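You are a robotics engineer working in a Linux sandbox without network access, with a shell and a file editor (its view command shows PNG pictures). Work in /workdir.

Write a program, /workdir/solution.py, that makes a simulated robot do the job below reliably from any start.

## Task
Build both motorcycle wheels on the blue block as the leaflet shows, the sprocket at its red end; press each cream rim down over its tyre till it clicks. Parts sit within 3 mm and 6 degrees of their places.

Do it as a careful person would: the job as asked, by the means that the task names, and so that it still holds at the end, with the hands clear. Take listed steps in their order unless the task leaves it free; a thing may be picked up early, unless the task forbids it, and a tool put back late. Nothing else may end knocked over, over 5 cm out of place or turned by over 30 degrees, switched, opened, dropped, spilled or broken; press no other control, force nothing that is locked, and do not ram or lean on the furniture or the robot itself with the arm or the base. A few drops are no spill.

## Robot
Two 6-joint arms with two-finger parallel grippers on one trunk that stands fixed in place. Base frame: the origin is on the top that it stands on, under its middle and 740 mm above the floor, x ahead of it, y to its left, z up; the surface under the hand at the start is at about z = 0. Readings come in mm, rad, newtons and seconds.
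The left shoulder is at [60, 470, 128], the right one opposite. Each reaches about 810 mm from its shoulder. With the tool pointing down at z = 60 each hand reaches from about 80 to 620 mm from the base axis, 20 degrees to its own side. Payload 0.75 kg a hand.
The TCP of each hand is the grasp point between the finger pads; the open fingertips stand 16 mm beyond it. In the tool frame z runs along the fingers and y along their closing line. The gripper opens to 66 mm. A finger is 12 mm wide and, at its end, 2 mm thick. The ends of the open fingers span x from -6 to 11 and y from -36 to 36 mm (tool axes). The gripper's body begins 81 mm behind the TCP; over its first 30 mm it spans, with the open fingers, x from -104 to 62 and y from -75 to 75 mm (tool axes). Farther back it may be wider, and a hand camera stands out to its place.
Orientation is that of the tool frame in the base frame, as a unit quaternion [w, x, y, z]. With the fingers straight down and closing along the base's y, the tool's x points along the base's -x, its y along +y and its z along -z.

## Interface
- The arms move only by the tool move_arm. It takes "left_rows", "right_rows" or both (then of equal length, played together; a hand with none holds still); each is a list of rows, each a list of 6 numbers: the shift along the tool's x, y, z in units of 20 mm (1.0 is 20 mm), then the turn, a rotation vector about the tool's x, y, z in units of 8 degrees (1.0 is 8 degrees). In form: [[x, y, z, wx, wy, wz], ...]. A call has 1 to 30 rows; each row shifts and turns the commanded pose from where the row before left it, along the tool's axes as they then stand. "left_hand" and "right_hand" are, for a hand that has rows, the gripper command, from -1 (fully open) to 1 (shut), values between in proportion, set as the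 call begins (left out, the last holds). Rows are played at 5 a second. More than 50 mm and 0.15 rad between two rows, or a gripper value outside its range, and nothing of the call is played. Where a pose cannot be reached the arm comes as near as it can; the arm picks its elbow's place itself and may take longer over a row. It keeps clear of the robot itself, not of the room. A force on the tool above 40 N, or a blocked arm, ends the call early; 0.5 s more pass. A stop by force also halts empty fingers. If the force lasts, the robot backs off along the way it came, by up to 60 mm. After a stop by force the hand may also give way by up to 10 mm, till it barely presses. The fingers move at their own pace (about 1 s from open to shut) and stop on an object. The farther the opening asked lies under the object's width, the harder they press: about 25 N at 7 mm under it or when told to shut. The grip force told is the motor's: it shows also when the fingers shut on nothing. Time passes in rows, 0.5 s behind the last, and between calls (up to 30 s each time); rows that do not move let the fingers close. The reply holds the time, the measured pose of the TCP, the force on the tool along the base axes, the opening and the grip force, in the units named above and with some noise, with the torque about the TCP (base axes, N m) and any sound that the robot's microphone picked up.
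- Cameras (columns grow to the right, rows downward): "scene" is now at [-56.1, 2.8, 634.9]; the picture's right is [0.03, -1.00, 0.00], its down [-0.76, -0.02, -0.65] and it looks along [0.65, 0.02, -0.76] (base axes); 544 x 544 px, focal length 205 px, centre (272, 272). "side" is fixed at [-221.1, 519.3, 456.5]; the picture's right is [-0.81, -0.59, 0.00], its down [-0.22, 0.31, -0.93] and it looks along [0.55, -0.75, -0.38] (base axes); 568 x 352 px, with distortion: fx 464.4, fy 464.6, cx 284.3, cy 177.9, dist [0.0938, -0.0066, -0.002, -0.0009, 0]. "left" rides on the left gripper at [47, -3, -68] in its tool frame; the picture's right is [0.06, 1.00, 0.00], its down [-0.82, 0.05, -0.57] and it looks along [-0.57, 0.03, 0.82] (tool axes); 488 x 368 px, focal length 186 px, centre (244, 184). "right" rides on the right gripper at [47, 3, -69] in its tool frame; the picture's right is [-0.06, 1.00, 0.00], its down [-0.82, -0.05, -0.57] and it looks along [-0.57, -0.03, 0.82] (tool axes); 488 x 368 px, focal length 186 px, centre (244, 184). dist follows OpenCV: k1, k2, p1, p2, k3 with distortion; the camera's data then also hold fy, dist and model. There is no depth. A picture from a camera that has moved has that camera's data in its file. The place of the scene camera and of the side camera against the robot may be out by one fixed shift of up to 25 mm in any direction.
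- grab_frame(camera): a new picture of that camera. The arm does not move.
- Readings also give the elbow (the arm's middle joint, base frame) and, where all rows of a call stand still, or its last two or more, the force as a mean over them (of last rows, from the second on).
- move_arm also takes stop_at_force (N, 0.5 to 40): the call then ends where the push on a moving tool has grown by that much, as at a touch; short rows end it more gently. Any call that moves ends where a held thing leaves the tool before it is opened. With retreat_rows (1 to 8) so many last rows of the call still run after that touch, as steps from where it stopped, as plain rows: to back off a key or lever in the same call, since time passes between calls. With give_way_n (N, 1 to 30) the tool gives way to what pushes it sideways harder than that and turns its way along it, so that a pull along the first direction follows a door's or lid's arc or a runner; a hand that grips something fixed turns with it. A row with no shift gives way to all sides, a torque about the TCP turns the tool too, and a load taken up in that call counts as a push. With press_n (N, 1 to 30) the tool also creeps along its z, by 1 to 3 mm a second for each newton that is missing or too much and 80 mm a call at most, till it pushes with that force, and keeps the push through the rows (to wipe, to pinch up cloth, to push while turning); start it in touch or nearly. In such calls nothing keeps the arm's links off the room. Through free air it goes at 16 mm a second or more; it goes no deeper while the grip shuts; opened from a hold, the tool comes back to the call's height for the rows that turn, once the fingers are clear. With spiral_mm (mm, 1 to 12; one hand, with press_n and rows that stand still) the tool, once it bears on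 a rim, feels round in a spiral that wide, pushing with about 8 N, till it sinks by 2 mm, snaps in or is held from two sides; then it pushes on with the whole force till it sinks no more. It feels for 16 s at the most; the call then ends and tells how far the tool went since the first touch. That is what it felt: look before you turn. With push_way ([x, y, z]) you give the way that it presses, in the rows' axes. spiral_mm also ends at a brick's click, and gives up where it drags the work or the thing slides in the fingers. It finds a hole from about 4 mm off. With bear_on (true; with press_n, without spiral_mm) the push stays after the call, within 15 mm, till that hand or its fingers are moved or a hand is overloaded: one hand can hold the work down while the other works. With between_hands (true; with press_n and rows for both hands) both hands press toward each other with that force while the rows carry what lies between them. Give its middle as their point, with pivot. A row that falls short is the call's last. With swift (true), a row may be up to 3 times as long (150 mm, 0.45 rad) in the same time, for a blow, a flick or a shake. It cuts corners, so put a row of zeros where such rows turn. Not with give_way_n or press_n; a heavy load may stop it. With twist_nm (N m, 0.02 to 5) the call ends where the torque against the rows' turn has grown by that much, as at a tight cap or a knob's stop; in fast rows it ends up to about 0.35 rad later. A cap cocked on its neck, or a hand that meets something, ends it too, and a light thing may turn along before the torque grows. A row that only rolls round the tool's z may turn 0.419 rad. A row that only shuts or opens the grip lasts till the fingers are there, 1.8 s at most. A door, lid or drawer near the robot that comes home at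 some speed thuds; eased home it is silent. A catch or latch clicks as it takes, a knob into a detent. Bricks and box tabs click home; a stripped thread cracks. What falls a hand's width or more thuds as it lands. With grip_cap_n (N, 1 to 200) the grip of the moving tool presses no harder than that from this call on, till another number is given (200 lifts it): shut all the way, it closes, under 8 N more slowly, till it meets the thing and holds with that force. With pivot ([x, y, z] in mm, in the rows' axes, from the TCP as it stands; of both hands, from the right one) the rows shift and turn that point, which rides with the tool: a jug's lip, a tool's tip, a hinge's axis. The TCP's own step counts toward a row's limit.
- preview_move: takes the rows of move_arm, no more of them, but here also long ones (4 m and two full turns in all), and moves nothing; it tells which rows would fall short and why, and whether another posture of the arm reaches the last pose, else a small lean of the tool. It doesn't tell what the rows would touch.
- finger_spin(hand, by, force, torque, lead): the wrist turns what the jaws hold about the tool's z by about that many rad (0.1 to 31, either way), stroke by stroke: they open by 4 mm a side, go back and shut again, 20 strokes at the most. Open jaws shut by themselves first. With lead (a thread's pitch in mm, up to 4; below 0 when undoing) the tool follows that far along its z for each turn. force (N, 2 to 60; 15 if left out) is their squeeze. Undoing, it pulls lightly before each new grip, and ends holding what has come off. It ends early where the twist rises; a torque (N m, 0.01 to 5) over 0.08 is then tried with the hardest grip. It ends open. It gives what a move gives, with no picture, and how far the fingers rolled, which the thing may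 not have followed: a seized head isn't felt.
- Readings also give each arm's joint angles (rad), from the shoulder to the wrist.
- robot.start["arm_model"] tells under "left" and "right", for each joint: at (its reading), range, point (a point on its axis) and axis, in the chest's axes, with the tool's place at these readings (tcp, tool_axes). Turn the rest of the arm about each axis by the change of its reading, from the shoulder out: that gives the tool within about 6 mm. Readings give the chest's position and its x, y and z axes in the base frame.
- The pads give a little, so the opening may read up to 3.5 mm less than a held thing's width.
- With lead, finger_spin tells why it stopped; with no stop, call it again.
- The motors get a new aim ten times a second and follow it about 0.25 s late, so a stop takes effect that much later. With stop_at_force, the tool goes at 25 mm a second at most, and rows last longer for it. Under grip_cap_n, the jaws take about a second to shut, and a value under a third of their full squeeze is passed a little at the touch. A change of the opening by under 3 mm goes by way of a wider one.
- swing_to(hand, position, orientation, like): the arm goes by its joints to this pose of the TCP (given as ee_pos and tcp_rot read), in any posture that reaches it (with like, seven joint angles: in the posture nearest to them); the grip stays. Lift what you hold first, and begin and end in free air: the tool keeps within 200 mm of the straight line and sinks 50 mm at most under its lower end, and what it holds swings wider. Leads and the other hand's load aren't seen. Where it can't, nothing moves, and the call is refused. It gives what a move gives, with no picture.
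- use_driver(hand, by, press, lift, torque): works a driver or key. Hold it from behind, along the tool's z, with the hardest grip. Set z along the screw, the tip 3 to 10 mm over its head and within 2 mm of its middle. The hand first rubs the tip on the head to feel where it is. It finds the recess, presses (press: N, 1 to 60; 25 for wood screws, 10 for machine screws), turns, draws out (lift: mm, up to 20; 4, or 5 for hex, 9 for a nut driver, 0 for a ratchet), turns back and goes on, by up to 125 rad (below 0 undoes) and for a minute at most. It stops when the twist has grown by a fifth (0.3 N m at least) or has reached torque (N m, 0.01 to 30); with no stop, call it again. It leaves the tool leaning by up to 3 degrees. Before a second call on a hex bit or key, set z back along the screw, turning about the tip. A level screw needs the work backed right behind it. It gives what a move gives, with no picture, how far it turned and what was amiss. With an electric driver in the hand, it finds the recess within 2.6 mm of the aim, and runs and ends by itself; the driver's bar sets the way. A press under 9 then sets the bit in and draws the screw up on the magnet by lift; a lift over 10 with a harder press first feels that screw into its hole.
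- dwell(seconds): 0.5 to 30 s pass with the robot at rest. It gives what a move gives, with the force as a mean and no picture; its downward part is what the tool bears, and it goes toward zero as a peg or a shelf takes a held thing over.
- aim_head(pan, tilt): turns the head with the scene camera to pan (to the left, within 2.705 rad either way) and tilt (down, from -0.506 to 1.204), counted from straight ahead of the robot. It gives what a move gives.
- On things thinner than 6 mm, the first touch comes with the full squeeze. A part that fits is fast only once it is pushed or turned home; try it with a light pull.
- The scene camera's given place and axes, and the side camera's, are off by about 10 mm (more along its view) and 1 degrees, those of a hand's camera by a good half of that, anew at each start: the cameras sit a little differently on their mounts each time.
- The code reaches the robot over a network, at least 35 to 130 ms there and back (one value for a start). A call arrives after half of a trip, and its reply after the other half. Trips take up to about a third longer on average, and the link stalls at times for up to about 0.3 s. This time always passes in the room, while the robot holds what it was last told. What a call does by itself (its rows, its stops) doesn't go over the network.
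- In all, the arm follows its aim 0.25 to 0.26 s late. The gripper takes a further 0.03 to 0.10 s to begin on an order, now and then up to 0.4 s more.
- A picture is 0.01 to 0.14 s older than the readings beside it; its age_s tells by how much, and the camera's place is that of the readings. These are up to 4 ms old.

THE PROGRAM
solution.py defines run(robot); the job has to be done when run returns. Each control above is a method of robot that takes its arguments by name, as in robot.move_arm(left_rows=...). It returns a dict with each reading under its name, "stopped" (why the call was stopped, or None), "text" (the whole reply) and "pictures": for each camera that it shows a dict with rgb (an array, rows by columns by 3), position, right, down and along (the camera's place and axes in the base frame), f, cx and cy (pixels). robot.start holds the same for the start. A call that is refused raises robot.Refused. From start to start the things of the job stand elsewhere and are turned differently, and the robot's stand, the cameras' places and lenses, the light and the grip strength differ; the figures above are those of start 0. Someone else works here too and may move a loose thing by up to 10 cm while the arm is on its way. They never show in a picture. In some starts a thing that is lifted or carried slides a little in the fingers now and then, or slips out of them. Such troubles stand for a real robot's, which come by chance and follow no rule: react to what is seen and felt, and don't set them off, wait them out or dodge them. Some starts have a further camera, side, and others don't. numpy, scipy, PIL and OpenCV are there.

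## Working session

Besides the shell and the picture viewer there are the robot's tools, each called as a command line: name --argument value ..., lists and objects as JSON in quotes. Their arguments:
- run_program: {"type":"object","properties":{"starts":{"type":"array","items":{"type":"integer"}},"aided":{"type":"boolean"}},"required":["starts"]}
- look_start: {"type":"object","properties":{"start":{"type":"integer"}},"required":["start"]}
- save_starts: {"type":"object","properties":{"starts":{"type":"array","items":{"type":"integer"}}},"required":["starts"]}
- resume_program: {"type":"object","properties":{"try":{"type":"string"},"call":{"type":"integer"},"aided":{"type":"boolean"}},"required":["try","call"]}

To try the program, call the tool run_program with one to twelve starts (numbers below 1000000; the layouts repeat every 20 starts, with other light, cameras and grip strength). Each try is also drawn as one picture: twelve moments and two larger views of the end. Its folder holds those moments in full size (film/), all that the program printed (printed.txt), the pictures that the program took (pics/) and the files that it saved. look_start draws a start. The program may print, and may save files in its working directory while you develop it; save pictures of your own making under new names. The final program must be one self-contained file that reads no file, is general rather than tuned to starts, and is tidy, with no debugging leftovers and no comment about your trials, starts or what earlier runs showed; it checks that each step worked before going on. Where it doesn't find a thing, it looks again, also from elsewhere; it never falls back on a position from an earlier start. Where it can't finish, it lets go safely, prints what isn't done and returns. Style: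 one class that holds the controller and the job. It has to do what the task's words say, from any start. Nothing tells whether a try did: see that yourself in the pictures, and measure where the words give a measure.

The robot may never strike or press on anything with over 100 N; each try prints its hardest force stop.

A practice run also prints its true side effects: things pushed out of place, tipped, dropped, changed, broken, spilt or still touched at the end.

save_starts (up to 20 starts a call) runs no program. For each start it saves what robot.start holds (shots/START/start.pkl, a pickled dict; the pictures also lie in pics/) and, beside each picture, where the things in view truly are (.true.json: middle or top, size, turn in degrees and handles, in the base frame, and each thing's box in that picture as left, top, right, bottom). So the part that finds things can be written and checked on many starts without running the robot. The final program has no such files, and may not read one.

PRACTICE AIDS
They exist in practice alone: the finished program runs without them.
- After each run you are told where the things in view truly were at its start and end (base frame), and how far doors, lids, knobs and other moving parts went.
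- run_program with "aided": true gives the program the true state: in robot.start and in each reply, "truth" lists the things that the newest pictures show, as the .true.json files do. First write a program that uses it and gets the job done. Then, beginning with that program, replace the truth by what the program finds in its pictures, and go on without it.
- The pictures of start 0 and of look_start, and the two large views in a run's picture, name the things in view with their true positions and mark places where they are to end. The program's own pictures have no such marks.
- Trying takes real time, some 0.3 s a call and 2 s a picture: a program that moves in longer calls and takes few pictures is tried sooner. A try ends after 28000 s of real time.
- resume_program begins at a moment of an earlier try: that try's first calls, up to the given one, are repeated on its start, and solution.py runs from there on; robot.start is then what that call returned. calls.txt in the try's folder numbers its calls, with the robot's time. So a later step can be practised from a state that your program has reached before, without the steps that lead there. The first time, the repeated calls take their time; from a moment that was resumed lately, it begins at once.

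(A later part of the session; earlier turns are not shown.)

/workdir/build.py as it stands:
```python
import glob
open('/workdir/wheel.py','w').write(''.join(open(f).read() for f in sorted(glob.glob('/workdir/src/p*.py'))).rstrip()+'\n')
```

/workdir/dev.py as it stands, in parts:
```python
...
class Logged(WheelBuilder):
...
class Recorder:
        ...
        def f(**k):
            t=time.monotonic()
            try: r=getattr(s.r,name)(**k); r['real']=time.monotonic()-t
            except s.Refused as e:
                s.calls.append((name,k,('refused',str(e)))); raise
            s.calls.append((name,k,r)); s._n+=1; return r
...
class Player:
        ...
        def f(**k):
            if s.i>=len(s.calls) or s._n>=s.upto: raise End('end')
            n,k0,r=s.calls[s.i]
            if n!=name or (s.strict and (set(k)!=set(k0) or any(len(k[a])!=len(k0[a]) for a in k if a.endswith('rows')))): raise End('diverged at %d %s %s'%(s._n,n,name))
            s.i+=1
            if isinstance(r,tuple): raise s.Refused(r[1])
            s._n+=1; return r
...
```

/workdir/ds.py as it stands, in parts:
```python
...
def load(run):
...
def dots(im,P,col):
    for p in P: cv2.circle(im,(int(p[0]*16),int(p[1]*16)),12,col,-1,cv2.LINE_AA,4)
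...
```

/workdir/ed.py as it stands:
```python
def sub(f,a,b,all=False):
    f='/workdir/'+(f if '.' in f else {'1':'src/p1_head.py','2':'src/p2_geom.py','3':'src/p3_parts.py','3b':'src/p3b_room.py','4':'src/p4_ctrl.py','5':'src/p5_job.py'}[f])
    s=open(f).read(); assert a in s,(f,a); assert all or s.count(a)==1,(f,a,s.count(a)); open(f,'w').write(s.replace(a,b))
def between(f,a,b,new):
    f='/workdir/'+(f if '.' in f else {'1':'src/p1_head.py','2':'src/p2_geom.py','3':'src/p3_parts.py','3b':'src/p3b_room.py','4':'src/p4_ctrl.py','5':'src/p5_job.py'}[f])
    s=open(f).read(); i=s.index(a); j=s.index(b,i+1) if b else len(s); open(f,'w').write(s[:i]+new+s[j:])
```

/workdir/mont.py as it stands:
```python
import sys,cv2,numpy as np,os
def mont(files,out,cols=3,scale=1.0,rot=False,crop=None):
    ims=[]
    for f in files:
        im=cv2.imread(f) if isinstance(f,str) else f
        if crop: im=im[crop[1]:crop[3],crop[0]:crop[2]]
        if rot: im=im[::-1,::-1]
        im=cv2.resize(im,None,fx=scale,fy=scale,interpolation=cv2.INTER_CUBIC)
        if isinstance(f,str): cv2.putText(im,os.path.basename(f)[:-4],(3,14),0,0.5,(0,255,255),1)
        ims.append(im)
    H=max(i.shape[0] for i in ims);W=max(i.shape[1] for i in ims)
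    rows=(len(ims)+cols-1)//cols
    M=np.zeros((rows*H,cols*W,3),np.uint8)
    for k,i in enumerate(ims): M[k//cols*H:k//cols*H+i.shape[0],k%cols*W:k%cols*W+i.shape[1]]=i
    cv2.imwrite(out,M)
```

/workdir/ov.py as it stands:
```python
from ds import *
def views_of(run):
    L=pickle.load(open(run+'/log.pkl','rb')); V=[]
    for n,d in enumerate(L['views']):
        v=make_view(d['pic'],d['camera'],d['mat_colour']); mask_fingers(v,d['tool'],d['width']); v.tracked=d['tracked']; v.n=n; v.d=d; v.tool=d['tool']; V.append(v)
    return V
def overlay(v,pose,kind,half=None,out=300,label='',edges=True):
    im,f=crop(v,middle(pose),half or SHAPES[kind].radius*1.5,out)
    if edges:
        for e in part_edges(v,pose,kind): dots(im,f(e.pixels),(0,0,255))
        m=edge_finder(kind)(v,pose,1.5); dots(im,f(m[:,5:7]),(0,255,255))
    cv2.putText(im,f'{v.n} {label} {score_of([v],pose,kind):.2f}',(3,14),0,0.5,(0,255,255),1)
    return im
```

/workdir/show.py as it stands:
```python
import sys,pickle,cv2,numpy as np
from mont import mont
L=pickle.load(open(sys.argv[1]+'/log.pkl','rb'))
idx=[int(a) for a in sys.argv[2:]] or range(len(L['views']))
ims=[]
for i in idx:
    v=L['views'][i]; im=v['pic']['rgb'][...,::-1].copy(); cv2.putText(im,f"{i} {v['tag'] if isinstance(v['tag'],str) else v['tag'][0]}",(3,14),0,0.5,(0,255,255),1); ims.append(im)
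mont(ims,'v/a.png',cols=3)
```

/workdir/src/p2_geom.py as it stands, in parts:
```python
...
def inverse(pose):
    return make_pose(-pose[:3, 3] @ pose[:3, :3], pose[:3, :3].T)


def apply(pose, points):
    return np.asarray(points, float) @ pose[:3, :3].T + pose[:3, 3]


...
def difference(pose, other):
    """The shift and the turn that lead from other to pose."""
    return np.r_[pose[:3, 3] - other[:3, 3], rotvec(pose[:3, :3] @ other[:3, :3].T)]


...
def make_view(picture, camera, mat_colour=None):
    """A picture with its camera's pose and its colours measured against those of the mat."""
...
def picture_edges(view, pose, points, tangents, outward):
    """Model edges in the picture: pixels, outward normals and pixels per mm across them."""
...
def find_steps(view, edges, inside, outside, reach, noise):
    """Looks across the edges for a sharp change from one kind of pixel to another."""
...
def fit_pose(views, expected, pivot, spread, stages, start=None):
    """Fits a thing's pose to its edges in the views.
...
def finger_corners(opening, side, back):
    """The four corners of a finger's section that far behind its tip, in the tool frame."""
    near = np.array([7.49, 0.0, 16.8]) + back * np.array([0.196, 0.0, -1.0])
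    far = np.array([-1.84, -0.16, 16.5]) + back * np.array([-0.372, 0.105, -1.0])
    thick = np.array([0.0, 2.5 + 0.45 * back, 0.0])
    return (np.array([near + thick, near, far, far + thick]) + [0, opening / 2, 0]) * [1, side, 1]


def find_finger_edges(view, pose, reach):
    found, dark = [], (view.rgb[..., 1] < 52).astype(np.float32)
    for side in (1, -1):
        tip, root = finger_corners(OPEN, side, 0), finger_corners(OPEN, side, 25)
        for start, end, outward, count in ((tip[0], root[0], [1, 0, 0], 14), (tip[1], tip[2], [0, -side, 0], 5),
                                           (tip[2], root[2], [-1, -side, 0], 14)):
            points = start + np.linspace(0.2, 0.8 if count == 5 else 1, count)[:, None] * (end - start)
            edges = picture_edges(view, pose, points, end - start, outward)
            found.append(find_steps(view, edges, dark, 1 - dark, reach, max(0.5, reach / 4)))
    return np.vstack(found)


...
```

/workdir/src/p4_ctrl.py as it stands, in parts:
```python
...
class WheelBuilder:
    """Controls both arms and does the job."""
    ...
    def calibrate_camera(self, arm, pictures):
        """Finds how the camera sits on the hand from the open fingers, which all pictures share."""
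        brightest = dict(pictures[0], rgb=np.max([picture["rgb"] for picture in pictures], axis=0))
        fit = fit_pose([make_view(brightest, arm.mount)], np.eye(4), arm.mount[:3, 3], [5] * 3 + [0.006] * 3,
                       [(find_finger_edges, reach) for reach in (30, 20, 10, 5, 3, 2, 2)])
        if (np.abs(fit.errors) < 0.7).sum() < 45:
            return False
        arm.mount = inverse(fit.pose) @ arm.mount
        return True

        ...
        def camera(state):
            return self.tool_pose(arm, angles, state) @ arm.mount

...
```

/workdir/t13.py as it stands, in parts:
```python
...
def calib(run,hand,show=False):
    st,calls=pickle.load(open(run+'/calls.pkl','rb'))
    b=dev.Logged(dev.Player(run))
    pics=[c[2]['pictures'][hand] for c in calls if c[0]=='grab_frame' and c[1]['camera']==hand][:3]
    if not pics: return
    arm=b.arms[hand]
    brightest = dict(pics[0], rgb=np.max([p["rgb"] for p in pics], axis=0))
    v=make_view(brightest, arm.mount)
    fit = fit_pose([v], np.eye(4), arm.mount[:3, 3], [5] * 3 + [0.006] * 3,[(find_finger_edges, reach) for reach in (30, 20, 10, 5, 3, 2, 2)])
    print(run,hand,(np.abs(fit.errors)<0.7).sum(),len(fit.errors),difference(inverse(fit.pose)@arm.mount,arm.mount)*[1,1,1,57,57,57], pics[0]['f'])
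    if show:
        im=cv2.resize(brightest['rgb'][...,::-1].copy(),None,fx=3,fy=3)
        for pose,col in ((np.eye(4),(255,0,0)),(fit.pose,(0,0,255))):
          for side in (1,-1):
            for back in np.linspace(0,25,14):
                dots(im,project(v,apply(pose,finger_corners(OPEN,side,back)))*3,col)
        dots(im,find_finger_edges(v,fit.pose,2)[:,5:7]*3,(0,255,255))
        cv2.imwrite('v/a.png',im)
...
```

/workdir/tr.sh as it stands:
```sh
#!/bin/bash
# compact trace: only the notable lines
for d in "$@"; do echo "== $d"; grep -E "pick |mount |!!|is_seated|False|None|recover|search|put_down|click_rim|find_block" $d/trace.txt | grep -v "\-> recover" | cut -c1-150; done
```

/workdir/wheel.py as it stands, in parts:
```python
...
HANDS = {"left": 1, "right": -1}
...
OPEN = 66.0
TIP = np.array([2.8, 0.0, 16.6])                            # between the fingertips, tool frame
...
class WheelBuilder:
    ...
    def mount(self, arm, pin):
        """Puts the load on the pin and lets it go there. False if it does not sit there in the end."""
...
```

View /workdir/v/a.png

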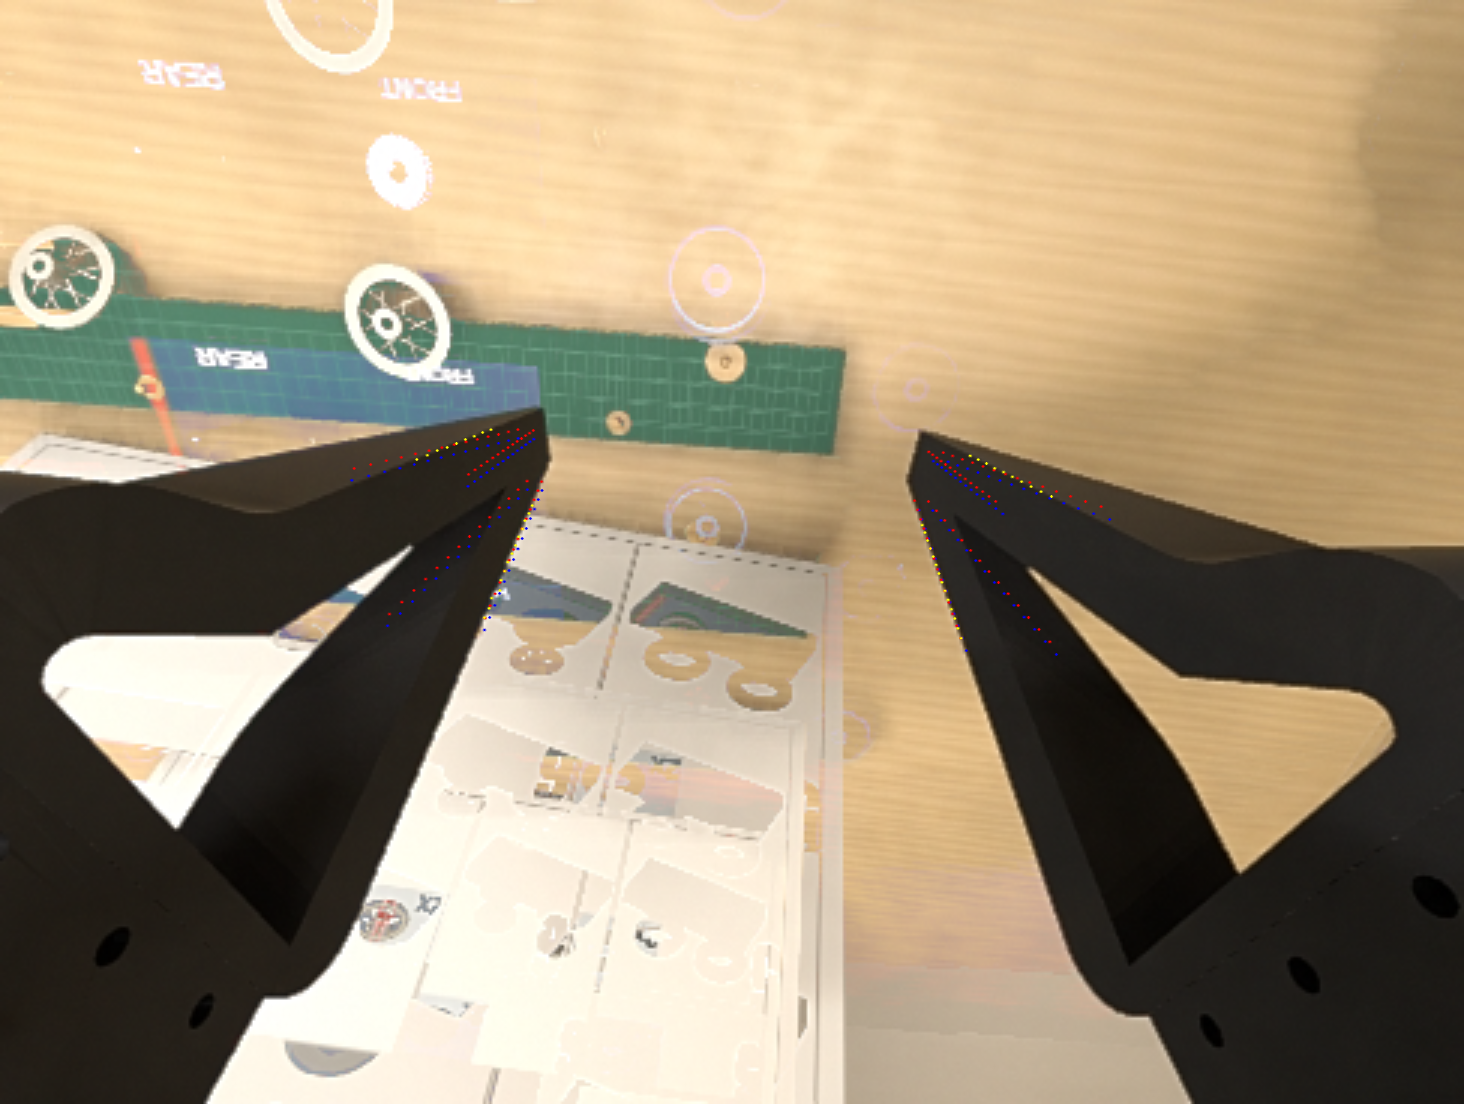

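```bash
cd /workdir && python3 - <<'EOF'
from ed import *
sub('2','''    found, dark = [], (view.rgb[..., 1] < 52).astype(np.float32)
''','''    found, dark = [], ((view.light < -0.7) | (view.light < 0.05) & (view.cyan < -0.4)).astype(np.float32)
''')
sub('4','''        fit = fit_pose([make_view(brightest, arm.mount)], np.eye(4), arm.mount[:3, 3], [5] * 3 + [0.006] * 3,
''','''        view = make_view(brightest, arm.mount, make_view(pictures[0], arm.mount).mat_colour)
        fit = fit_pose([view], np.eye(4), arm.mount[:3, 3], [5] * 3 + [0.006] * 3,
''')
EOF
python3 build.py; sed -i 's/v=make_view(brightest, arm.mount)/v=make_view(brightest, arm.mount, make_view(pics[0], arm.mount).mat_colour)/' t13.py; python3 t13.py; cat ds.py | head -60
```

```text
runs/019_start1 left 65 65 [ 6.37 -0.28 -0.17  0.36  0.33 -0.5 ] 185.9
runs/019_start1 right 66 66 [ 0.64  6.89  8.16  0.23  0.13 -0.2 ] 185.9
runs/019_start2 left 54 54 [-1.91  3.65  4.87  0.01  0.23 -0.  ] 185.9
runs/019_start2 right 65 65 [ 6.15  1.77 -2.99 -0.17  0.12 -0.08] 185.9
runs/019_start3 left 60 60 [ 0.46  0.99 -7.88  0.35 -0.03 -0.85] 185.9
runs/019_start3 right 66 66 [ 1.94  3.37 -0.87  0.48 -0.21 -0.68] 185.9
runs/019_start4 left 59 59 [-2.33 -2.13 -0.63  0.04 -0.13 -0.37] 185.9
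runs/019_start4 right 65 65 [ 3.2  -4.46  4.97  0.02  0.14  0.2 ] 185.9
runs/020_start10 left 65 65 [-3.01  0.67 10.55 -0.23  0.07  0.09] 185.9
runs/020_start10 right 65 65 [10.39  0.38 -5.44 -0.15  0.04  0.23] 185.9
runs/020_start11 left 49 50 [ 1.09  1.35  0.37 -0.47 -0.07  0.25] 185.9
runs/020_start11 right 66 66 [ 2.    5.47 -8.92 -0.03  0.2   0.06] 185.9
runs/020_start12 left 66 66 [-1.8  -4.9  -5.59 -0.51  0.09  0.35] 185.9
runs/020_start12 right 66 66 [ 2.88  2.24 -1.72  0.13  0.43 -0.3 ] 185.9
runs/020_start5 left 61 61 [ 1.87  2.63  3.31  0.06  0.12 -0.28] 185.9
runs/020_start5 right 66 66 [-1.03  1.01  4.04  0.17 -0.27 -0.  ] 185.9
runs/020_start6 left 51 51 [ 2.03  6.62 -2.54 -0.11  0.27 -0.23] 185.9
runs/020_start6 right 64 65 [-7.95  1.91 -0.92 -0.17  0.06  0.05] 185.9
runs/020_start7 left 59 59 [ 2.32  3.65 -3.54 -0.24 -0.19  0.04] 185.9
runs/020_start7 right 66 66 [ 6.12 -0.91 -9.82 -0.06 -0.04  0.26] 185.9
runs/020_start8 left 64 64 [-2.01  1.04  1.14 -0.15  0.08 -0.19] 185.9
runs/020_start8 right 65 65 [-2.41 -1.28  2.5   0.04 -0.06  0.18] 185.9
runs/020_start9 left 66 66 [-2.11  0.17 -8.56 -0.02  0.19 -0.16] 185.9
import sys; sys.path.insert(0,'/workdir')
import pickle,glob,numpy as np,cv2
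import wheel
from wheel import *
from mont import mont
from plot import plot
np.set_printoptions(suppress=True,linewidth=200,precision=2)
KIND={'brake drum':'drum','chain sprocket':'sprocket','grey wheel core':'core','treaded tyre':'tyre','cream wheel rim':'rim'}
def load(run):
    L=pickle.load(open(run+'/log.pkl','rb')); T=L['truth']
    c=[t['centre'] for t in T if t['name']=='wheel block'][0]; O=np.array([c[0]-30,c[1],0])
    V=[]
    for n,d in enumerate(L['views']):
        v=make_view(d['pic'],d['camera'],d['mat_colour']); mask_fingers(v,d['tool'],d['width'])
        v.tool=d['tool'];v.tag=d['tag'];v.tracked=d['tracked'];v.hand=d['hand'];v.n=n;v.d=d
        v.truth=[Record(kind=KIND[t['name']],c=np.array(t['centre'])-O,tilt=t['tilt']) for t in (d['truth'] or []) if t['name'] in KIND]
        V.append(v)
    return V,[Record(kind=KIND[t['name']],c=np.array(t['centre'])-O,tilt=t['tilt']) for t in T if t['name'] in KIND],O
def crop(v,p,half=40,out=200,img=None):
    c=project(v,np.array(p,float)); s=v.focal/((p-v.camera[:3,3])@v.camera[:3,2])*half*2/out
    M=np.array([[s,0,c[0]-0.5-s*(out/2-0.5)],[0,s,c[1]-0.5-s*(out/2-0.5)]])
    im=cv2.warpAffine(np.ascontiguousarray(v.rgb[...,::-1]) if img is None else img,M,(out,out),flags=cv2.INTER_CUBIC|cv2.WARP_INVERSE_MAP).clip(0,255).astype(np.uint8)
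    return im,(lambda px:(np.asarray(px)-c)/s+out/2-0.5)
def dots(im,P,col):
    for p in P: cv2.circle(im,(int(p[0]*16),int(p[1]*16)),12,col,-1,cv2.LINE_AA,4)
RUNS=sorted(glob.glob('/workdir/runs/010_start*'))+['/workdir/runs/009_start0']
```

```bash
cd /workdir && cat > t14.py <<'EOF'
from ov import *
import dev,sys,glob
ims=[]
for run,hand in [('runs/020_start11','left'),('runs/020_start6','left'),('runs/019_start2','left'),('runs/019_start4','left'),('runs/020_start7','left'),('runs/019_start3','left')]:
    st,calls=pickle.load(open(run+'/calls.pkl','rb'))
    b=dev.Logged(dev.Player(run))
    pics=[c[2]['pictures'][hand] for c in calls if c[0]=='grab_frame' and c[1]['camera']==hand][:3]
    arm=b.arms[hand]
    brightest = dict(pics[0], rgb=np.max([p["rgb"] for p in pics], axis=0))
    v=make_view(brightest, arm.mount, make_view(pics[0], arm.mount).mat_colour)
    fit = fit_pose([v], np.eye(4), arm.mount[:3, 3], [5] * 3 + [0.006] * 3,[(find_finger_edges, reach) for reach in (30, 20, 10, 5, 3, 2, 2)])
    dark=((v.light < -0.7) | (v.light < 0.05) & (v.cyan < -0.4))
    im=brightest['rgb'][...,::-1].copy(); im[dark,0]=150
    im=cv2.resize(im,None,fx=2,fy=2); dots(im,find_finger_edges(v,fit.pose,2)[:,5:7]*2,(0,0,255))
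    ims.append(im[160:500,130:830]); print(v.mat_colour)
mont(ims,'v/a.png',cols=2)
EOF
python3 t14.py
```

```text
[ 0.37 -0.22  4.64]
[ 0.45 -0.19  4.74]
[ 0.37 -0.23  4.9 ]
[ 0.38 -0.23  4.79]
[ 0.4  -0.21  4.72]
[ 0.44 -0.13  4.63]
```

View /workdir/v/a.png

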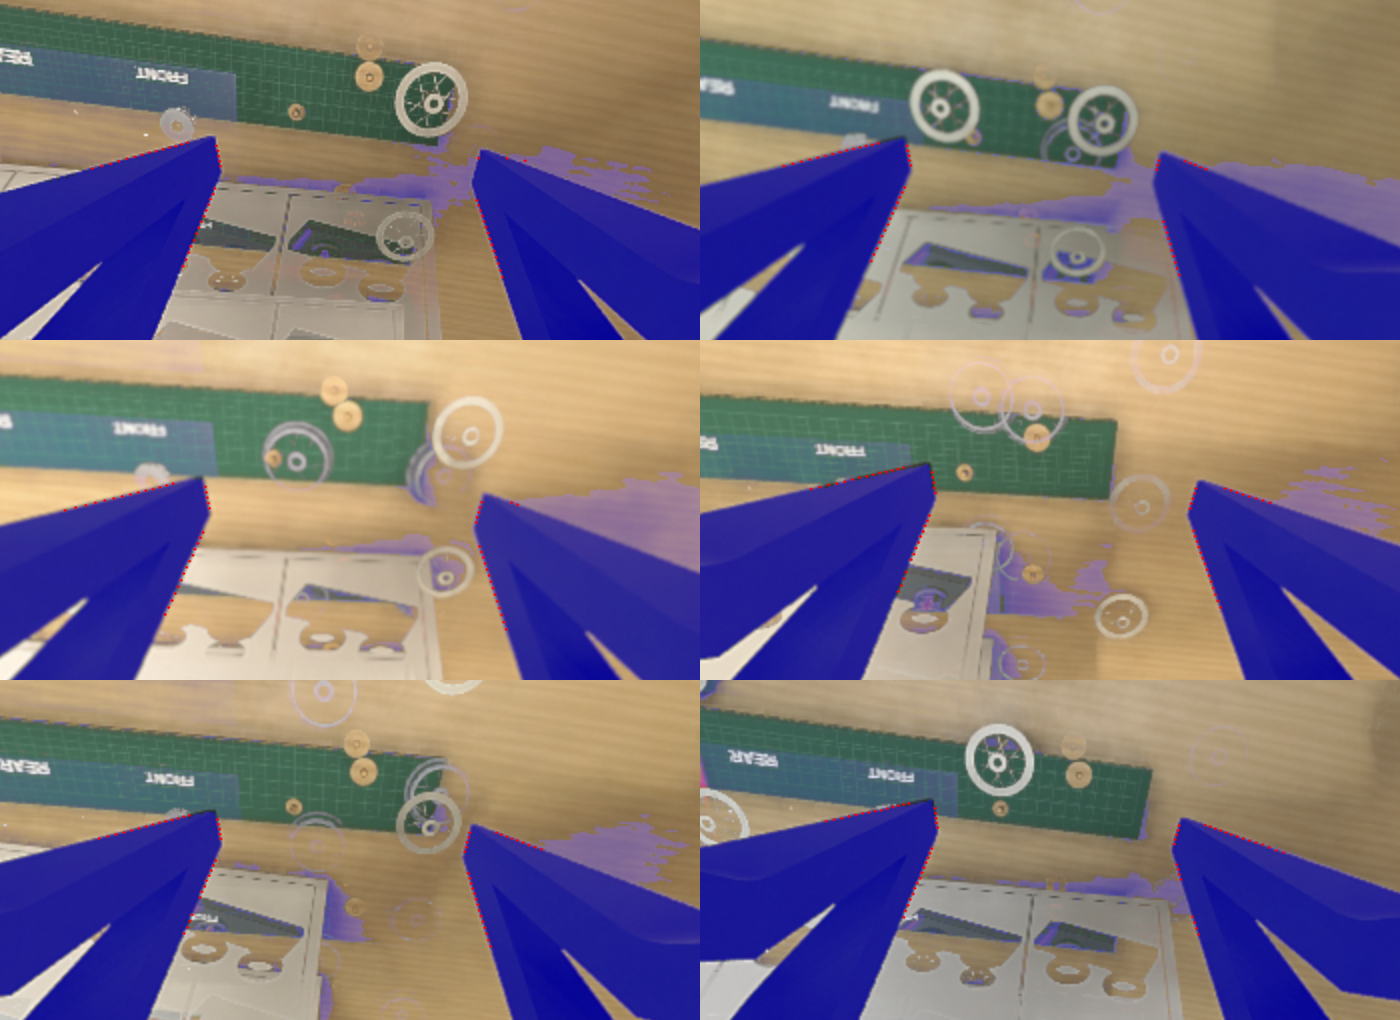

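```bash
cd /workdir && python3 - <<'EOF'
from ed import *
between('2','def find_finger_edges','def mask_fingers','''def fit_fingers(view, level):
    """Fits the open fingers to what is darker than the level. Gives their pose and the edges that agree."""
    dark = ((view.light < level) & ((view.light < -0.7) | (view.cyan < -0.4))).astype(np.float32)

    def finder(view, pose, reach):
        found = []
        for side in (1, -1):
            tip, root = finger_corners(OPEN, side, 0), finger_corners(OPEN, side, 25)
            for start, end, outward, count in ((tip[0], root[0], [1, 0, 0], 14), (tip[1], tip[2], [0, -side, 0], 5),
                                               (tip[2], root[2], [-1, -side, 0], 14)):
                points = start + np.linspace(0.2, 0.8 if count == 5 else 1, count)[:, None] * (end - start)
                edges = picture_edges(view, pose, points, end - start, outward)
                found.append(find_steps(view, edges, dark, 1 - dark, reach, max(0.5, reach / 4)))
        return np.vstack(found)

    fit = fit_pose([view], np.eye(4), view.camera[:3, 3], [5] * 3 + [0.006] * 3,
                   [(finder, reach) for reach in (30, 20, 10, 5, 3, 2, 2)])
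    return fit.pose, (np.abs(fit.errors) < 0.7).sum()


''')
between('4','        fit = fit_pose([view], np.eye(4), arm.mount','        return True','''        pose, matched = max((fit_fingers(view, level) for level in (-0.5, -0.8, -0.25, 0.05)), key=lambda fit: fit[1])
        if matched < 50:
            return False
        arm.mount = inverse(pose) @ arm.mount
''')
EOF
python3 build.py; cat > t13.py <<'EOF'
from ov import *
import dev,sys,glob
def calib(name,pics,mount):
    brightest = dict(pics[0], rgb=np.max([p["rgb"] for p in pics], axis=0))
    v=make_view(brightest, mount, make_view(pics[0], mount).mat_colour)
    F=[fit_fingers(v,l) for l in (-0.5,-0.8,-0.25,0.05)]
    best=max(F,key=lambda f:f[1])
    print(name,[int(f[1]) for f in F],difference(inverse(best[0])@mount,mount)*[1,1,1,57,57,57],[float(np.abs(apply(inverse(f[0])@best[0],TIP)-TIP).max().round(2)) for f in F])
for run in sorted(glob.glob('runs/019*')+glob.glob('runs/020*')):
    st,calls=pickle.load(open(run+'/calls.pkl','rb'))
    b=dev.Logged(dev.Player(run))
    for hand in HANDS:
        pics=[c[2]['pictures'][hand] for c in calls if c[0]=='grab_frame' and c[1]['camera']==hand][:3]
        if pics: calib(run+hand,pics,b.arms[hand].mount)
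for n in range(20):
    st=pickle.load(open(f'shots/{n}/start.pkl','rb')); b=WheelBuilder(Record(start=st))
    for hand in HANDS: calib(f'shot{n}{hand}',[st['pictures'][hand]],b.arms[hand].mount)
EOF
python3 t13.py
```

```text
runs/019_start1left [66, 66, 66, 65] [ 6.37 -0.27 -0.19  0.37  0.33 -0.5 ] [0.0, 0.0, 0.0, 0.01]
runs/019_start1right [66, 52, 66, 66] [ 0.64  6.9   8.16  0.23  0.13 -0.2 ] [0.0, 0.03, 0.0, 0.0]
runs/019_start2left [66, 58, 66, 54] [-2.    3.67  4.8   0.    0.31  0.02] [0.0, 0.04, 0.0, 0.02]
runs/019_start2right [66, 61, 66, 65] [ 6.16  1.77 -3.   -0.17  0.12 -0.08] [0.0, 0.0, 0.0, 0.01]
runs/019_start3left [66, 34, 66, 60] [ 0.47  1.01 -7.9   0.36 -0.03 -0.85] [0.0, 5.46, 0.0, 0.02]
runs/019_start3right [66, 47, 66, 66] [ 1.94  3.38 -0.87  0.48 -0.21 -0.68] [0.0, 0.11, 0.0, 0.0]
runs/019_start4left [66, 46, 66, 59] [-2.35 -2.13 -0.65  0.03 -0.11 -0.36] [0.0, 0.05, 0.0, 0.01]
runs/019_start4right [66, 65, 66, 65] [ 3.2  -4.45  4.99  0.03  0.13  0.2 ] [0.0, 0.01, 0.0, 0.02]
runs/020_start10left [66, 66, 66, 65] [-3.03  0.66 10.55 -0.24  0.09  0.08] [0.0, 0.0, 0.0, 0.01]
runs/020_start10right [66, 59, 66, 65] [10.39  0.38 -5.45 -0.16  0.03  0.23] [0.0, 0.03, 0.0, 0.0]
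runs/020_start11left [66, 66, 66, 49] [ 1.06  1.34  0.36 -0.46 -0.03  0.24] [0.0, 0.0, 0.0, 0.02]
runs/020_start11right [66, 33, 66, 66] [ 2.    5.47 -8.92 -0.03  0.19  0.06] [0.0, 6.31, 0.0, 0.0]
runs/020_start12left [66, 35, 66, 66] [-1.8  -4.9  -5.59 -0.51  0.09  0.35] [0.0, 5.47, 0.0, 0.0]
runs/020_start12right [66, 52, 66, 66] [ 2.88  2.24 -1.71  0.13  0.43 -0.3 ] [0.0, 0.02, 0.0, 0.0]
runs/020_start5left [66, 61, 66, 61] [ 1.87  2.62  3.29  0.05  0.13 -0.28] [0.0, 0.02, 0.0, 0.02]
runs/020_start5right [66, 58, 66, 66] [-1.03  1.01  4.04  0.17 -0.27 -0.  ] [0.0, 0.01, 0.0, 0.0]
runs/020_start6left [66, 66, 66, 51] [ 1.96  6.56 -2.67 -0.16  0.33 -0.22] [0.0, 0.0, 0.0, 0.08]
runs/020_start6right [64, 35, 64, 64] [-7.95  1.9  -0.92 -0.18  0.06  0.05] [0.0, 4.9, 0.0, 0.0]
runs/020_start7left [66, 54, 66, 59] [ 2.38  3.61 -3.51 -0.25 -0.23  0.02] [0.0, 0.01, 0.0, 0.01]
runs/020_start7right [66, 62, 66, 66] [ 6.12 -0.91 -9.83 -0.06 -0.04  0.26] [0.0, 0.0, 0.0, 0.0]
runs/020_start8left [66, 33, 66, 64] [-1.99  0.98  1.13 -0.17  0.07 -0.2 ] [0.0, 5.21, 0.0, 0.02]
runs/020_start8right [65, 33, 65, 65] [-2.41 -1.28  2.5   0.04 -0.06  0.18] [0.0, 5.94, 0.0, 0.0]
runs/020_start9left [66, 33, 66, 66] [-2.11  0.17 -8.56 -0.02  0.19 -0.16] [0.0, 6.62, 0.0, 0.0]
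shot0left [66, 66, 66, 64] [ 3.9   0.65 -7.78  0.14 -0.27 -0.41] [0.0, 0.0, 0.0, 0.01]
shot0right [65, 58, 65, 64] [ 3.31  3.87 -2.27  0.11 -0.15 -0.12] [0.0, 0.03, 0.0, 0.03]
shot1left [66, 66, 66, 65] [ 6.34 -0.32 -0.09  0.34  0.33 -0.51] [0.0, 0.0, 0.0, 0.01]
shot1right [61, 58, 61, 59] [ 0.62  6.86  8.1   0.21  0.15 -0.22] [0.0, 0.01, 0.0, 0.0]
shot2left [66, 56, 64, 38] [-1.87  3.36  4.87 -0.11  0.18 -0.1 ] [0.0, 0.03, 0.01, 0.13]
shot2right [61, 60, 60, 49] [ 6.15  1.82 -3.07 -0.14  0.17 -0.07] [0.0, 0.02, 0.01, 0.08]
shot3left [66, 58, 66, 63] [ 0.52  0.98 -7.88  0.37 -0.07 -0.86] [0.0, 0.02, 0.0, 0.0]
shot3right [66, 66, 66, 65] [ 1.93  3.39 -0.85  0.49 -0.2  -0.67] [0.0, 0.0, 0.0, 0.0]
shot4left [66, 61, 66, 61] [-2.43 -2.14 -0.58  0.04 -0.07 -0.39] [0.0, 0.04, 0.0, 0.01]
shot4right [62, 63, 60, 59] [ 3.16 -4.49  5.04  0.03  0.15  0.19] [0.01, 0.0, 0.02, 0.03]
shot5left [65, 56, 65, 61] [ 1.88  2.38  3.33 -0.03  0.1  -0.38] [0.0, 0.01, 0.0, 0.01]
shot5right [64, 64, 64, 62] [-1.02  0.92  4.07  0.12 -0.26 -0.02] [0.0, 0.01, 0.0, 0.02]
shot6left [66, 66, 66, 64] [ 2.03  6.52 -2.55 -0.17  0.29 -0.24] [0.0, 0.0, 0.0, 0.01]
shot6right [66, 47, 66, 66] [-7.9   1.86 -0.84 -0.15  0.02  0.  ] [0.0, 0.07, 0.0, 0.0]
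shot7left [65, 60, 65, 65] [ 2.4   3.47 -3.34 -0.3  -0.28 -0.04] [0.0, 0.0, 0.0, 0.0]
shot7right [66, 66, 66, 64] [ 6.13 -0.83 -9.81 -0.05 -0.04  0.3 ] [0.0, 0.0, 0.0, 0.0]
shot8left [65, 59, 65, 63] [-2.    0.99  1.2  -0.16  0.06 -0.22] [0.0, 0.04, 0.0, 0.04]
shot8right [66, 52, 66, 65] [-2.48 -1.12  2.38  0.09  0.    0.26] [0.0, 0.03, 0.0, 0.02]
shot9left [66, 33, 66, 66] [-2.16  0.2  -8.58  0.03  0.23 -0.17] [0.0, 6.2, 0.0, 0.0]
shot9right [59, 49, 59, 58] [-2.53 -1.47  3.56  0.15  0.1   0.27] [0.0, 0.05, 0.0, 0.0]
shot10left [66, 66, 66, 50] [-3.03  0.59 10.56 -0.24  0.09  0.04] [0.0, 0.0, 0.0, 0.01]
shot10right [66, 65, 66, 66] [10.38  0.38 -5.36 -0.11  0.03  0.2 ] [0.0, 0.01, 0.0, 0.0]
shot11left [66, 66, 66, 64] [ 1.12  1.3   0.4  -0.46 -0.08  0.22] [0.0, 0.0, 0.0, 0.01]
shot11right [61, 55, 61, 61] [ 2.04  5.58 -8.87  0.03  0.15  0.09] [0.0, 0.0, 0.0, 0.0]
shot12left [66, 35, 66, 66] [-1.79 -4.98 -5.61 -0.51  0.06  0.3 ] [0.0, 5.98, 0.0, 0.0]
shot12right [64, 64, 63, 61] [ 2.94  2.36 -1.6   0.18  0.38 -0.26] [0.0, 0.0, 0.03, 0.03]
shot13left [66, 66, 65, 58] [ 3.05  2.39  2.49  0.1  -0.06  0.03] [0.0, 0.0, 0.0, 0.04]
shot13right [64, 59, 64, 54] [ 2.46 -0.03  0.51 -0.14 -0.21  0.17] [0.0, 0.02, 0.0, 0.05]
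shot14left [65, 53, 65, 42] [-3.44  4.1  -5.17 -0.2   0.01  0.23] [0.0, 0.03, 0.0, 0.06]
shot14right [61, 61, 60, 52] [ 3.55 -1.81 -4.06  0.1   0.2   0.12] [0.0, 0.0, 0.0, 0.05]
shot15left [66, 66, 66, 64] [ 3.36  4.1  -1.57 -0.03 -0.05 -0.17] [0.0, 0.0, 0.0, 0.0]
shot15right [65, 65, 64, 62] [ 5.1  -5.11 -3.17 -0.18 -0.38  0.53] [0.0, 0.0, 0.01, 0.04]
shot16left [66, 66, 66, 66] [ 11.04  -0.36 -11.01  -0.01   0.06  -0.17] [0.0, 0.0, 0.0, 0.0]
shot16right [65, 65, 63, 62] [-1.18  5.36  6.99 -0.1  -0.26  0.02] [0.0, 0.0, 0.01, 0.0]
shot17left [66, 48, 66, 64] [-3.54 -6.85  2.83 -0.03  0.16 -0.03] [0.0, 0.05, 0.0, 0.01]
shot17right [66, 66, 65, 64] [ 0.15  2.1   4.26 -0.23 -0.01  0.37] [0.0, 0.0, 0.01, 0.02]
shot18left [66, 49, 66, 58] [-5.06 -6.    3.7   0.08 -0.2   0.25] [0.0, 0.06, 0.0, 0.02]
shot18right [66, 65, 66, 65] [-2.49 -0.27 -0.88  0.08 -0.12 -0.19] [0.0, 0.0, 0.0, 0.01]
shot19left [66, 66, 66, 65] [ 1.88 -1.84  6.34  0.17 -0.12 -0.08] [0.0, 0.0, 0.0, 0.0]
shot19right [64, 64, 64, 64] [ 4.03 -0.92 -0.98  0.06 -0.21  0.29] [0.0, 0.0, 0.0, 0.0]
```

```bash
cd /workdir && sed -i 's/for level in (-0.5, -0.8, -0.25, 0.05))/for level in (-0.5, -0.8, -0.2))/' src/p4_ctrl.py && python3 build.py; ./tr.sh runs/020_start10 | head -40; grep -n "c50[0-9]\|c51[0-9]" runs/020_start10/trace.txt | cut -c1-220; python3 show.py runs/020_start10 82 83 84 85 86 87 88 89 90
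```

```text
== runs/020_start10
  49.2 c22   v6   pick left drum[-72.05  38.11  24.43] tilt 4
  86.3 c42   v10  -> pick True
  86.3 c42   v10  mount left front
 113.9 c65   v13    is_seated True [ 0.19 -0.29  0.03] 0.54 0.89
 113.9 c65   v13  -> mount True
 113.9 c65   v13  pick left sprocket[-72.01 -29.88  24.09] tilt 2
 135.1 c81   v17  -> pick True
 135.1 c81   v17  mount left rear
 169.0 c110  v20    is_seated True [ 0.53 -0.39  0.11] 1.5 0.87
 169.0 c110  v20  -> mount True
 169.0 c110  v20  pick left core[-124.18   89.37   17.01] tilt 1
 203.8 c137  v24  -> pick True
 203.8 c137  v24  mount left front
 230.3 c159  v27    is_seated True [ 0.24  0.25 -0.17] 0.29 0.95
 230.3 c159  v27  -> mount True
 230.3 c159  v27  pick left core[-100.22  191.58   16.91] tilt 1
 255.1 c177  v31  -> pick True
 255.1 c177  v31  mount left rear
 295.0 c211  v34    is_seated True [ 0.09 -0.1  -0.12] 0.38 0.96
 295.0 c211  v34  -> mount True
 295.0 c211  v34  pick right tyre[ -15.93 -246.28   11.02] tilt 10
 324.8 c230  v38  -> pick True
 324.8 c230  v38  mount right front
 324.8 c230  v38  -> mount False
 324.8 c230  v38  recover right
 324.8 c230  v38    put_down right
 349.5 c245  v40    -> put_down True
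 349.5 c245  v40  pick left tyre[-190.76  -89.43    4.17] tilt 2
 375.9 c261  v43    view sight_part tracked False [0. 0. 0.]
 388.8 c273  v44    view pick tracked False [0. 0. 0.]
 393.1 c275  v44  -> pick True
 393.1 c275  v44  mount left front
 400.8 c279  v46    find_block True
 429.3 c305  v48    push_home False
 429.3 c305  v48  -> mount False
 429.3 c305  v48  recover left
 430.9 c306  v48    put_down left
 454.7 c321  v50    -> put_down True
 454.7 c321  v50  pick left tyre[-189.49  -89.33    5.21] tilt 1
199: 709.2 c500  v82    settle n=4 True miss [-0.57 -0.06  0.17] z 21.42
200: 715.7 c504  v83  -> pick True
201: 715.7 c504  v83  mount left rear
202: 720.0 c507  v84    check_load sc 0.86 blk 0 held [ 1.34  0.1  10.16] [-12.02   0.1 ] w 11.2 block [ 0.51 -0.01] 0.08
203: 724.2 c509  v85    find_block True
204: 726.7 c510  v85    !! stopped in row 8 (left hand): the held thing left the tool; the commanded pose is now the measured one {'stopped in row 8 (left hand)': 'the held thing left the tool; the commanded pose is now 
205: 734.0 c515  v86    is_seated False [ 0.06 -0.16  0.02] 3.73 0.72
206: 736.4 c517  v87    is_seated False [-0.22 -0.16  0.11] 4.43 0.66
207: 736.4 c517  v87  -> mount False
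208: 736.4 c517  v87  recover left
209: 738.6 c519  v88  -> recover False
210: 738.6 c519  v88  plan_job None 
211: 738.6 c519  v88  search rim
```

View /workdir/v/a.png

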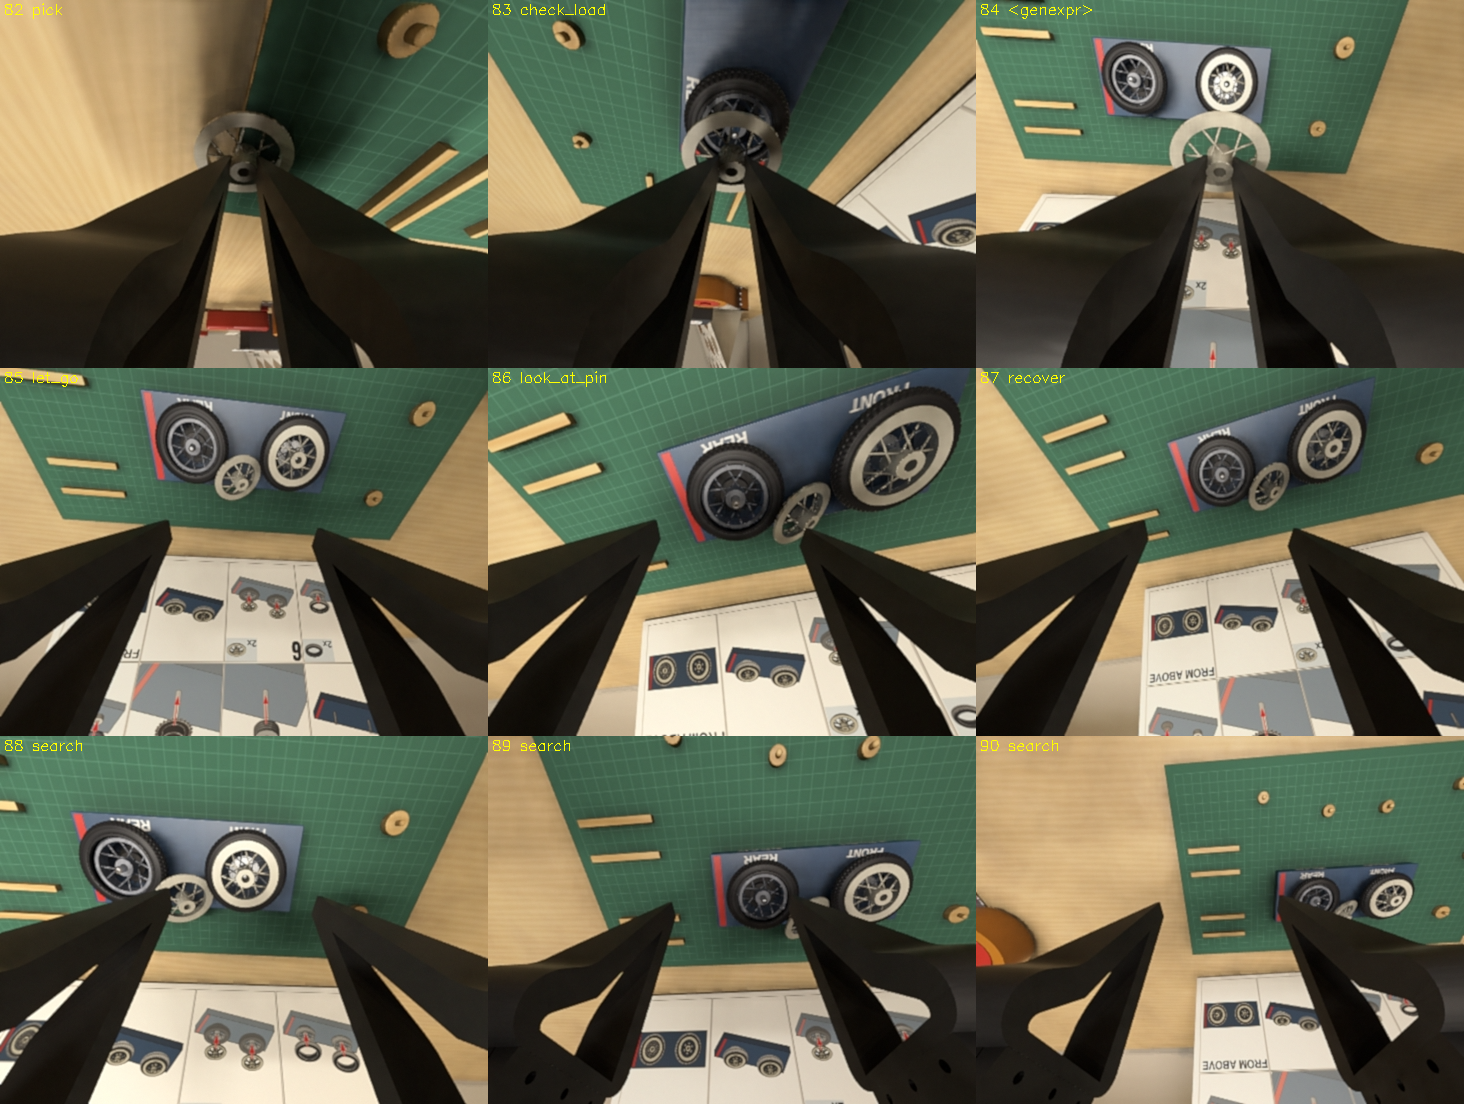

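```bash
cd /workdir && sed -n '/c275 /,/c504 /p' runs/020_start10/trace.txt | cut -c1-190
```

```text
 393.1 c275  v44  -> pick True
 393.1 c275  v44  mount left front
 396.1 c277  v45    check_load sc 0.82 blk 0 held [0.4  0.16 2.11] [-0.36 -0.54] w 60.3 block [0.56 0.01] -0.03
 400.8 c279  v46    find_block True
 404.2 c281  v47    check_load sc 0.84 blk 1 held [0.47 0.16 2.06] [-0.53 -0.52] w 60.3 block [ 0.55 -0.05] -0.0
 411.2 c287  v47    settle n=5 True miss [ 0.65 -0.13  0.15] z 51.15
 411.2 c288  v48    check_load sc 0.72 blk 0 held [0.51 0.17 2.01] [-0.77 -0.69] w 60.3 block [ 0.55 -0.05] -0.0
 411.2 c288  v48    settle n=0 True miss [ 0.3  -0.17 -0.53] z 51.33
 418.8 c295  v48    lower n=7 1.01 miss [-0.82  0.67 -1.01] z 45.81
 418.8 c295  v48    thread True
 423.9 c300  v48    lower n=5 5.88 miss [-0.57  0.1  -5.88] z 45.08
 429.3 c305  v48    lower n=5 5.67 miss [-0.81  0.31 -5.67] z 44.87
 429.3 c305  v48    push_home False
 429.3 c305  v48  -> mount False
 429.3 c305  v48  recover left
 430.9 c306  v48    put_down left
 437.1 c308  v49      check_load sc 0.54 blk 0 held [1.19 0.29 1.94] [-8.29 -1.57] w 60.3 block [ 0.55 -0.05] -0.0
 447.6 c316  v49      lower n=7 1.47 miss [-0.62 -0.89 -1.47] z 0.47
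 454.7 c321  v50    -> put_down True
 454.7 c321  v50  -> recover False
 454.7 c321  v50  plan_job ('left', 'tyre', 'front', 2.1) ri(51,257,6) ty(106,-198,20) ri(-126,-165,17) ty(-189,-89,5)
 454.7 c321  v50  pick left tyre[-189.49  -89.33    5.21] tilt 1
 464.4 c327  v52    sight_part True [-189.55  -89.31   -0.59] tilt 0.25 3
 470.1 c332  v52    settle n=4 True miss [-0.25  0.07  0.59] z 16.22
 472.2 c335  v53    sight_part True [-189.64  -89.23   -0.2 ] tilt 0.06 4
 474.7 c337  v53    settle n=2 True miss [-0.31 -0.66  0.05] z 2.55
 481.3 c341  v54  -> pick True
 481.3 c341  v54  mount left front
 484.4 c343  v55    check_load sc 0.89 blk 1 held [-0.52  0.16  2.07] [ 0.18 -0.53] w 60.5 block [0.48 0.  ] 0.01
 486.5 c344  v55    settle n=0 True miss [ 0.29 -0.51  0.55] z 50.75
 486.5 c345  v56    check_load sc 0.74 blk 1 held [-0.56  0.15  2.25] [ 0.5  -0.72] w 60.5 block [ 0.49 -0.01] 0.03
 493.9 c352  v56    settle n=7 True miss [0.35 0.29 0.7 ] z 50.1
 496.9 c355  v56    lower n=3 -0.33 miss [0.28 0.06 0.33] z 44.47
 496.9 c355  v56    thread True
 501.1 c359  v56    lower n=4 -0.11 miss [ 0.18 -0.69  0.11] z 39.09
 501.1 c359  v56    push_home True
 508.2 c364  v57    is_seated True [-0.62  0.77 -0.03] 0.66 0.77
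 508.2 c364  v57  -> mount True
 508.2 c364  v57  plan_job ('right', 'tyre', 'rear', 13.3) ri(51,257,6) ty(106,-198,20) ri(-126,-165,17)
 508.2 c364  v57  pick right tyre[ 106.05 -197.64   20.23] tilt 7
 524.2 c371  v59    sight_part True [ 105.31 -197.07   14.51] tilt 8.44 4
 529.1 c375  v59    settle n=3 True miss [0.08 0.1  1.1 ] z 30.75
 531.2 c378  v60    sight_part True [ 105.33 -197.04   14.49] tilt 8.52 5
 532.6 c379  v60    settle n=1 True miss [-0.28  0.14 -0.34] z 18.18
 539.3 c383  v61  -> pick True
 539.3 c383  v61  mount right rear
 539.3 c383  v61  -> mount False
 539.3 c383  v61  recover right
 539.3 c383  v61    put_down right
 548.8 c386  v62      check_load sc 0.83 blk 1 held [-1.59 -0.11  4.24] [12.68  0.77] w 60.5 block [0.48 0.19] 0.05
 552.8 c388  v62      lower n=1 -0.23 miss [1.59 0.62 0.23] z -1.23
 560.1 c393  v63    -> put_down True
 560.1 c393  v63  -> recover False
 560.1 c393  v63  plan_job ('left', 'tyre', 'rear', 7.2) ri(51,257,6) ri(-126,-165,17) ty(-212,-90,4)
 560.1 c393  v63  pick left tyre[-212.1   -90.42    4.3 ] tilt 2
 581.0 c400  v65    sight_part True [-212.45  -90.38   -0.25] tilt 0.5 3
 585.0 c403  v65    settle n=2 True miss [ 0.46 -0.08 -0.29] z 17.19
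 587.0 c406  v66    sight_part True [-212.46  -90.42   -0.25] tilt 0.46 4
 588.4 c407  v66    settle n=1 True miss [-0.39 -0.6  -0.31] z 3.46
 595.1 c411  v67  -> pick True
 595.1 c411  v67  mount left rear
 598.3 c413  v68    check_load sc 0.97 blk 1 held [-0.86  0.2   3.11] [10.83 -1.2 ] w 60.1 block [0.44 0.18] 0.05
 603.3 c417  v68    settle n=3 True miss [ 0.33 -0.25 -0.21] z 51.51
 603.3 c418  v69    check_load sc 0.85 blk 1 held [-0.82  0.23  3.12] [10.29 -1.36] w 60.1 block [0.43 0.17] 0.06
 606.6 c421  v69    settle n=3 True miss [ 0.25  0.25 -0.89] z 51.69
 611.8 c426  v69    lower n=5 -2.38 miss [-0.45 -0.48  2.38] z 42.42
 611.8 c426  v69    thread True
 613.8 c428  v69    lower n=2 0.23 miss [-0.3   0.63 -0.23] z 39.43
 613.8 c428  v69    push_home True
 620.8 c433  v70    is_seated True [ 0.55 -0.29  0.03] 4.05 0.83
 620.8 c433  v70  -> mount True
 620.8 c433  v70  plan_job ('left', 'rim', 'front', 0.0) ri(51,257,6) ri(-126,-165,17)
 620.8 c433  v70  pick left rim[ 51.32 257.05   5.67] tilt 0
 632.7 c439  v72    sight_part True [ 51.17 257.24  -0.46] tilt 0.07 5
 636.0 c441  v72    settle n=1 True miss [-0.06  0.59  0.06] z 17.88
 638.1 c444  v73    sight_part True [ 51.1  257.24  -0.36] tilt 0.1 5
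 639.5 c445  v73    settle n=1 True miss [ 0.08  0.31 -0.38] z 9.82
 646.1 c449  v74  -> pick True
 646.1 c449  v74  mount left front
 649.5 c451  v75    check_load sc 0.97 blk 0 held [ 0.41  0.06 10.57] [1.18 0.16] w 11.2 block [0.44 0.07] 0.06
 653.3 c453  v76    find_block True
 656.5 c455  v77    check_load sc 0.96 blk 1 held [ 0.46  0.08 10.89] [0.75 0.31] w 11.1 block [0.47 0.03] 0.06
 659.2 c457  v77    settle n=1 True miss [-0.14 -0.43  0.52] z 58.98
 659.2 c458  v78    check_load sc 0.98 blk 1 held [ 0.44  0.08 10.89] [0.89 0.34] w 11.1 block [0.45 0.01] 0.08
 668.7 c467  v78    settle n=9 True miss [-0.07  0.59 -0.61] z 59.61
 673.8 c472  v78    lower n=5 -2.19 miss [ 0.24 -0.43  2.19] z 50.81
 673.8 c472  v78    thread True
 676.9 c475  v78    !! None {'heard': 'snap'}
 676.9 c475  v78    lower n=3 0.54 miss [-0.14 -0.16 -0.54] z 48.74
 676.9 c475  v78    push_home True
 676.9 c475  v78    press left
 677.9 c476  v78    -> press True
 685.6 c481  v79    is_seated True [-0.1   0.46 -0.03] 0.22 0.99
 685.6 c481  v79  -> mount True
 685.6 c481  v79  plan_job ('left', 'rim', 'rear', 2.7) ri(-126,-165,17)
 685.6 c481  v79  pick left rim[-126.24 -165.16   17.13] tilt 0
 694.0 c486  v81    sight_part True [-126.2  -165.12   11.17] tilt 0.29 5
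 702.7 c493  v81    settle n=6 True miss [0.44 0.54 0.56] z 28.84
 704.7 c496  v82    sight_part True [-126.21 -165.09   11.18] tilt 0.25 5
 709.2 c500  v82    settle n=4 True miss [-0.57 -0.06  0.17] z 21.42
 715.7 c504  v83  -> pick True
```

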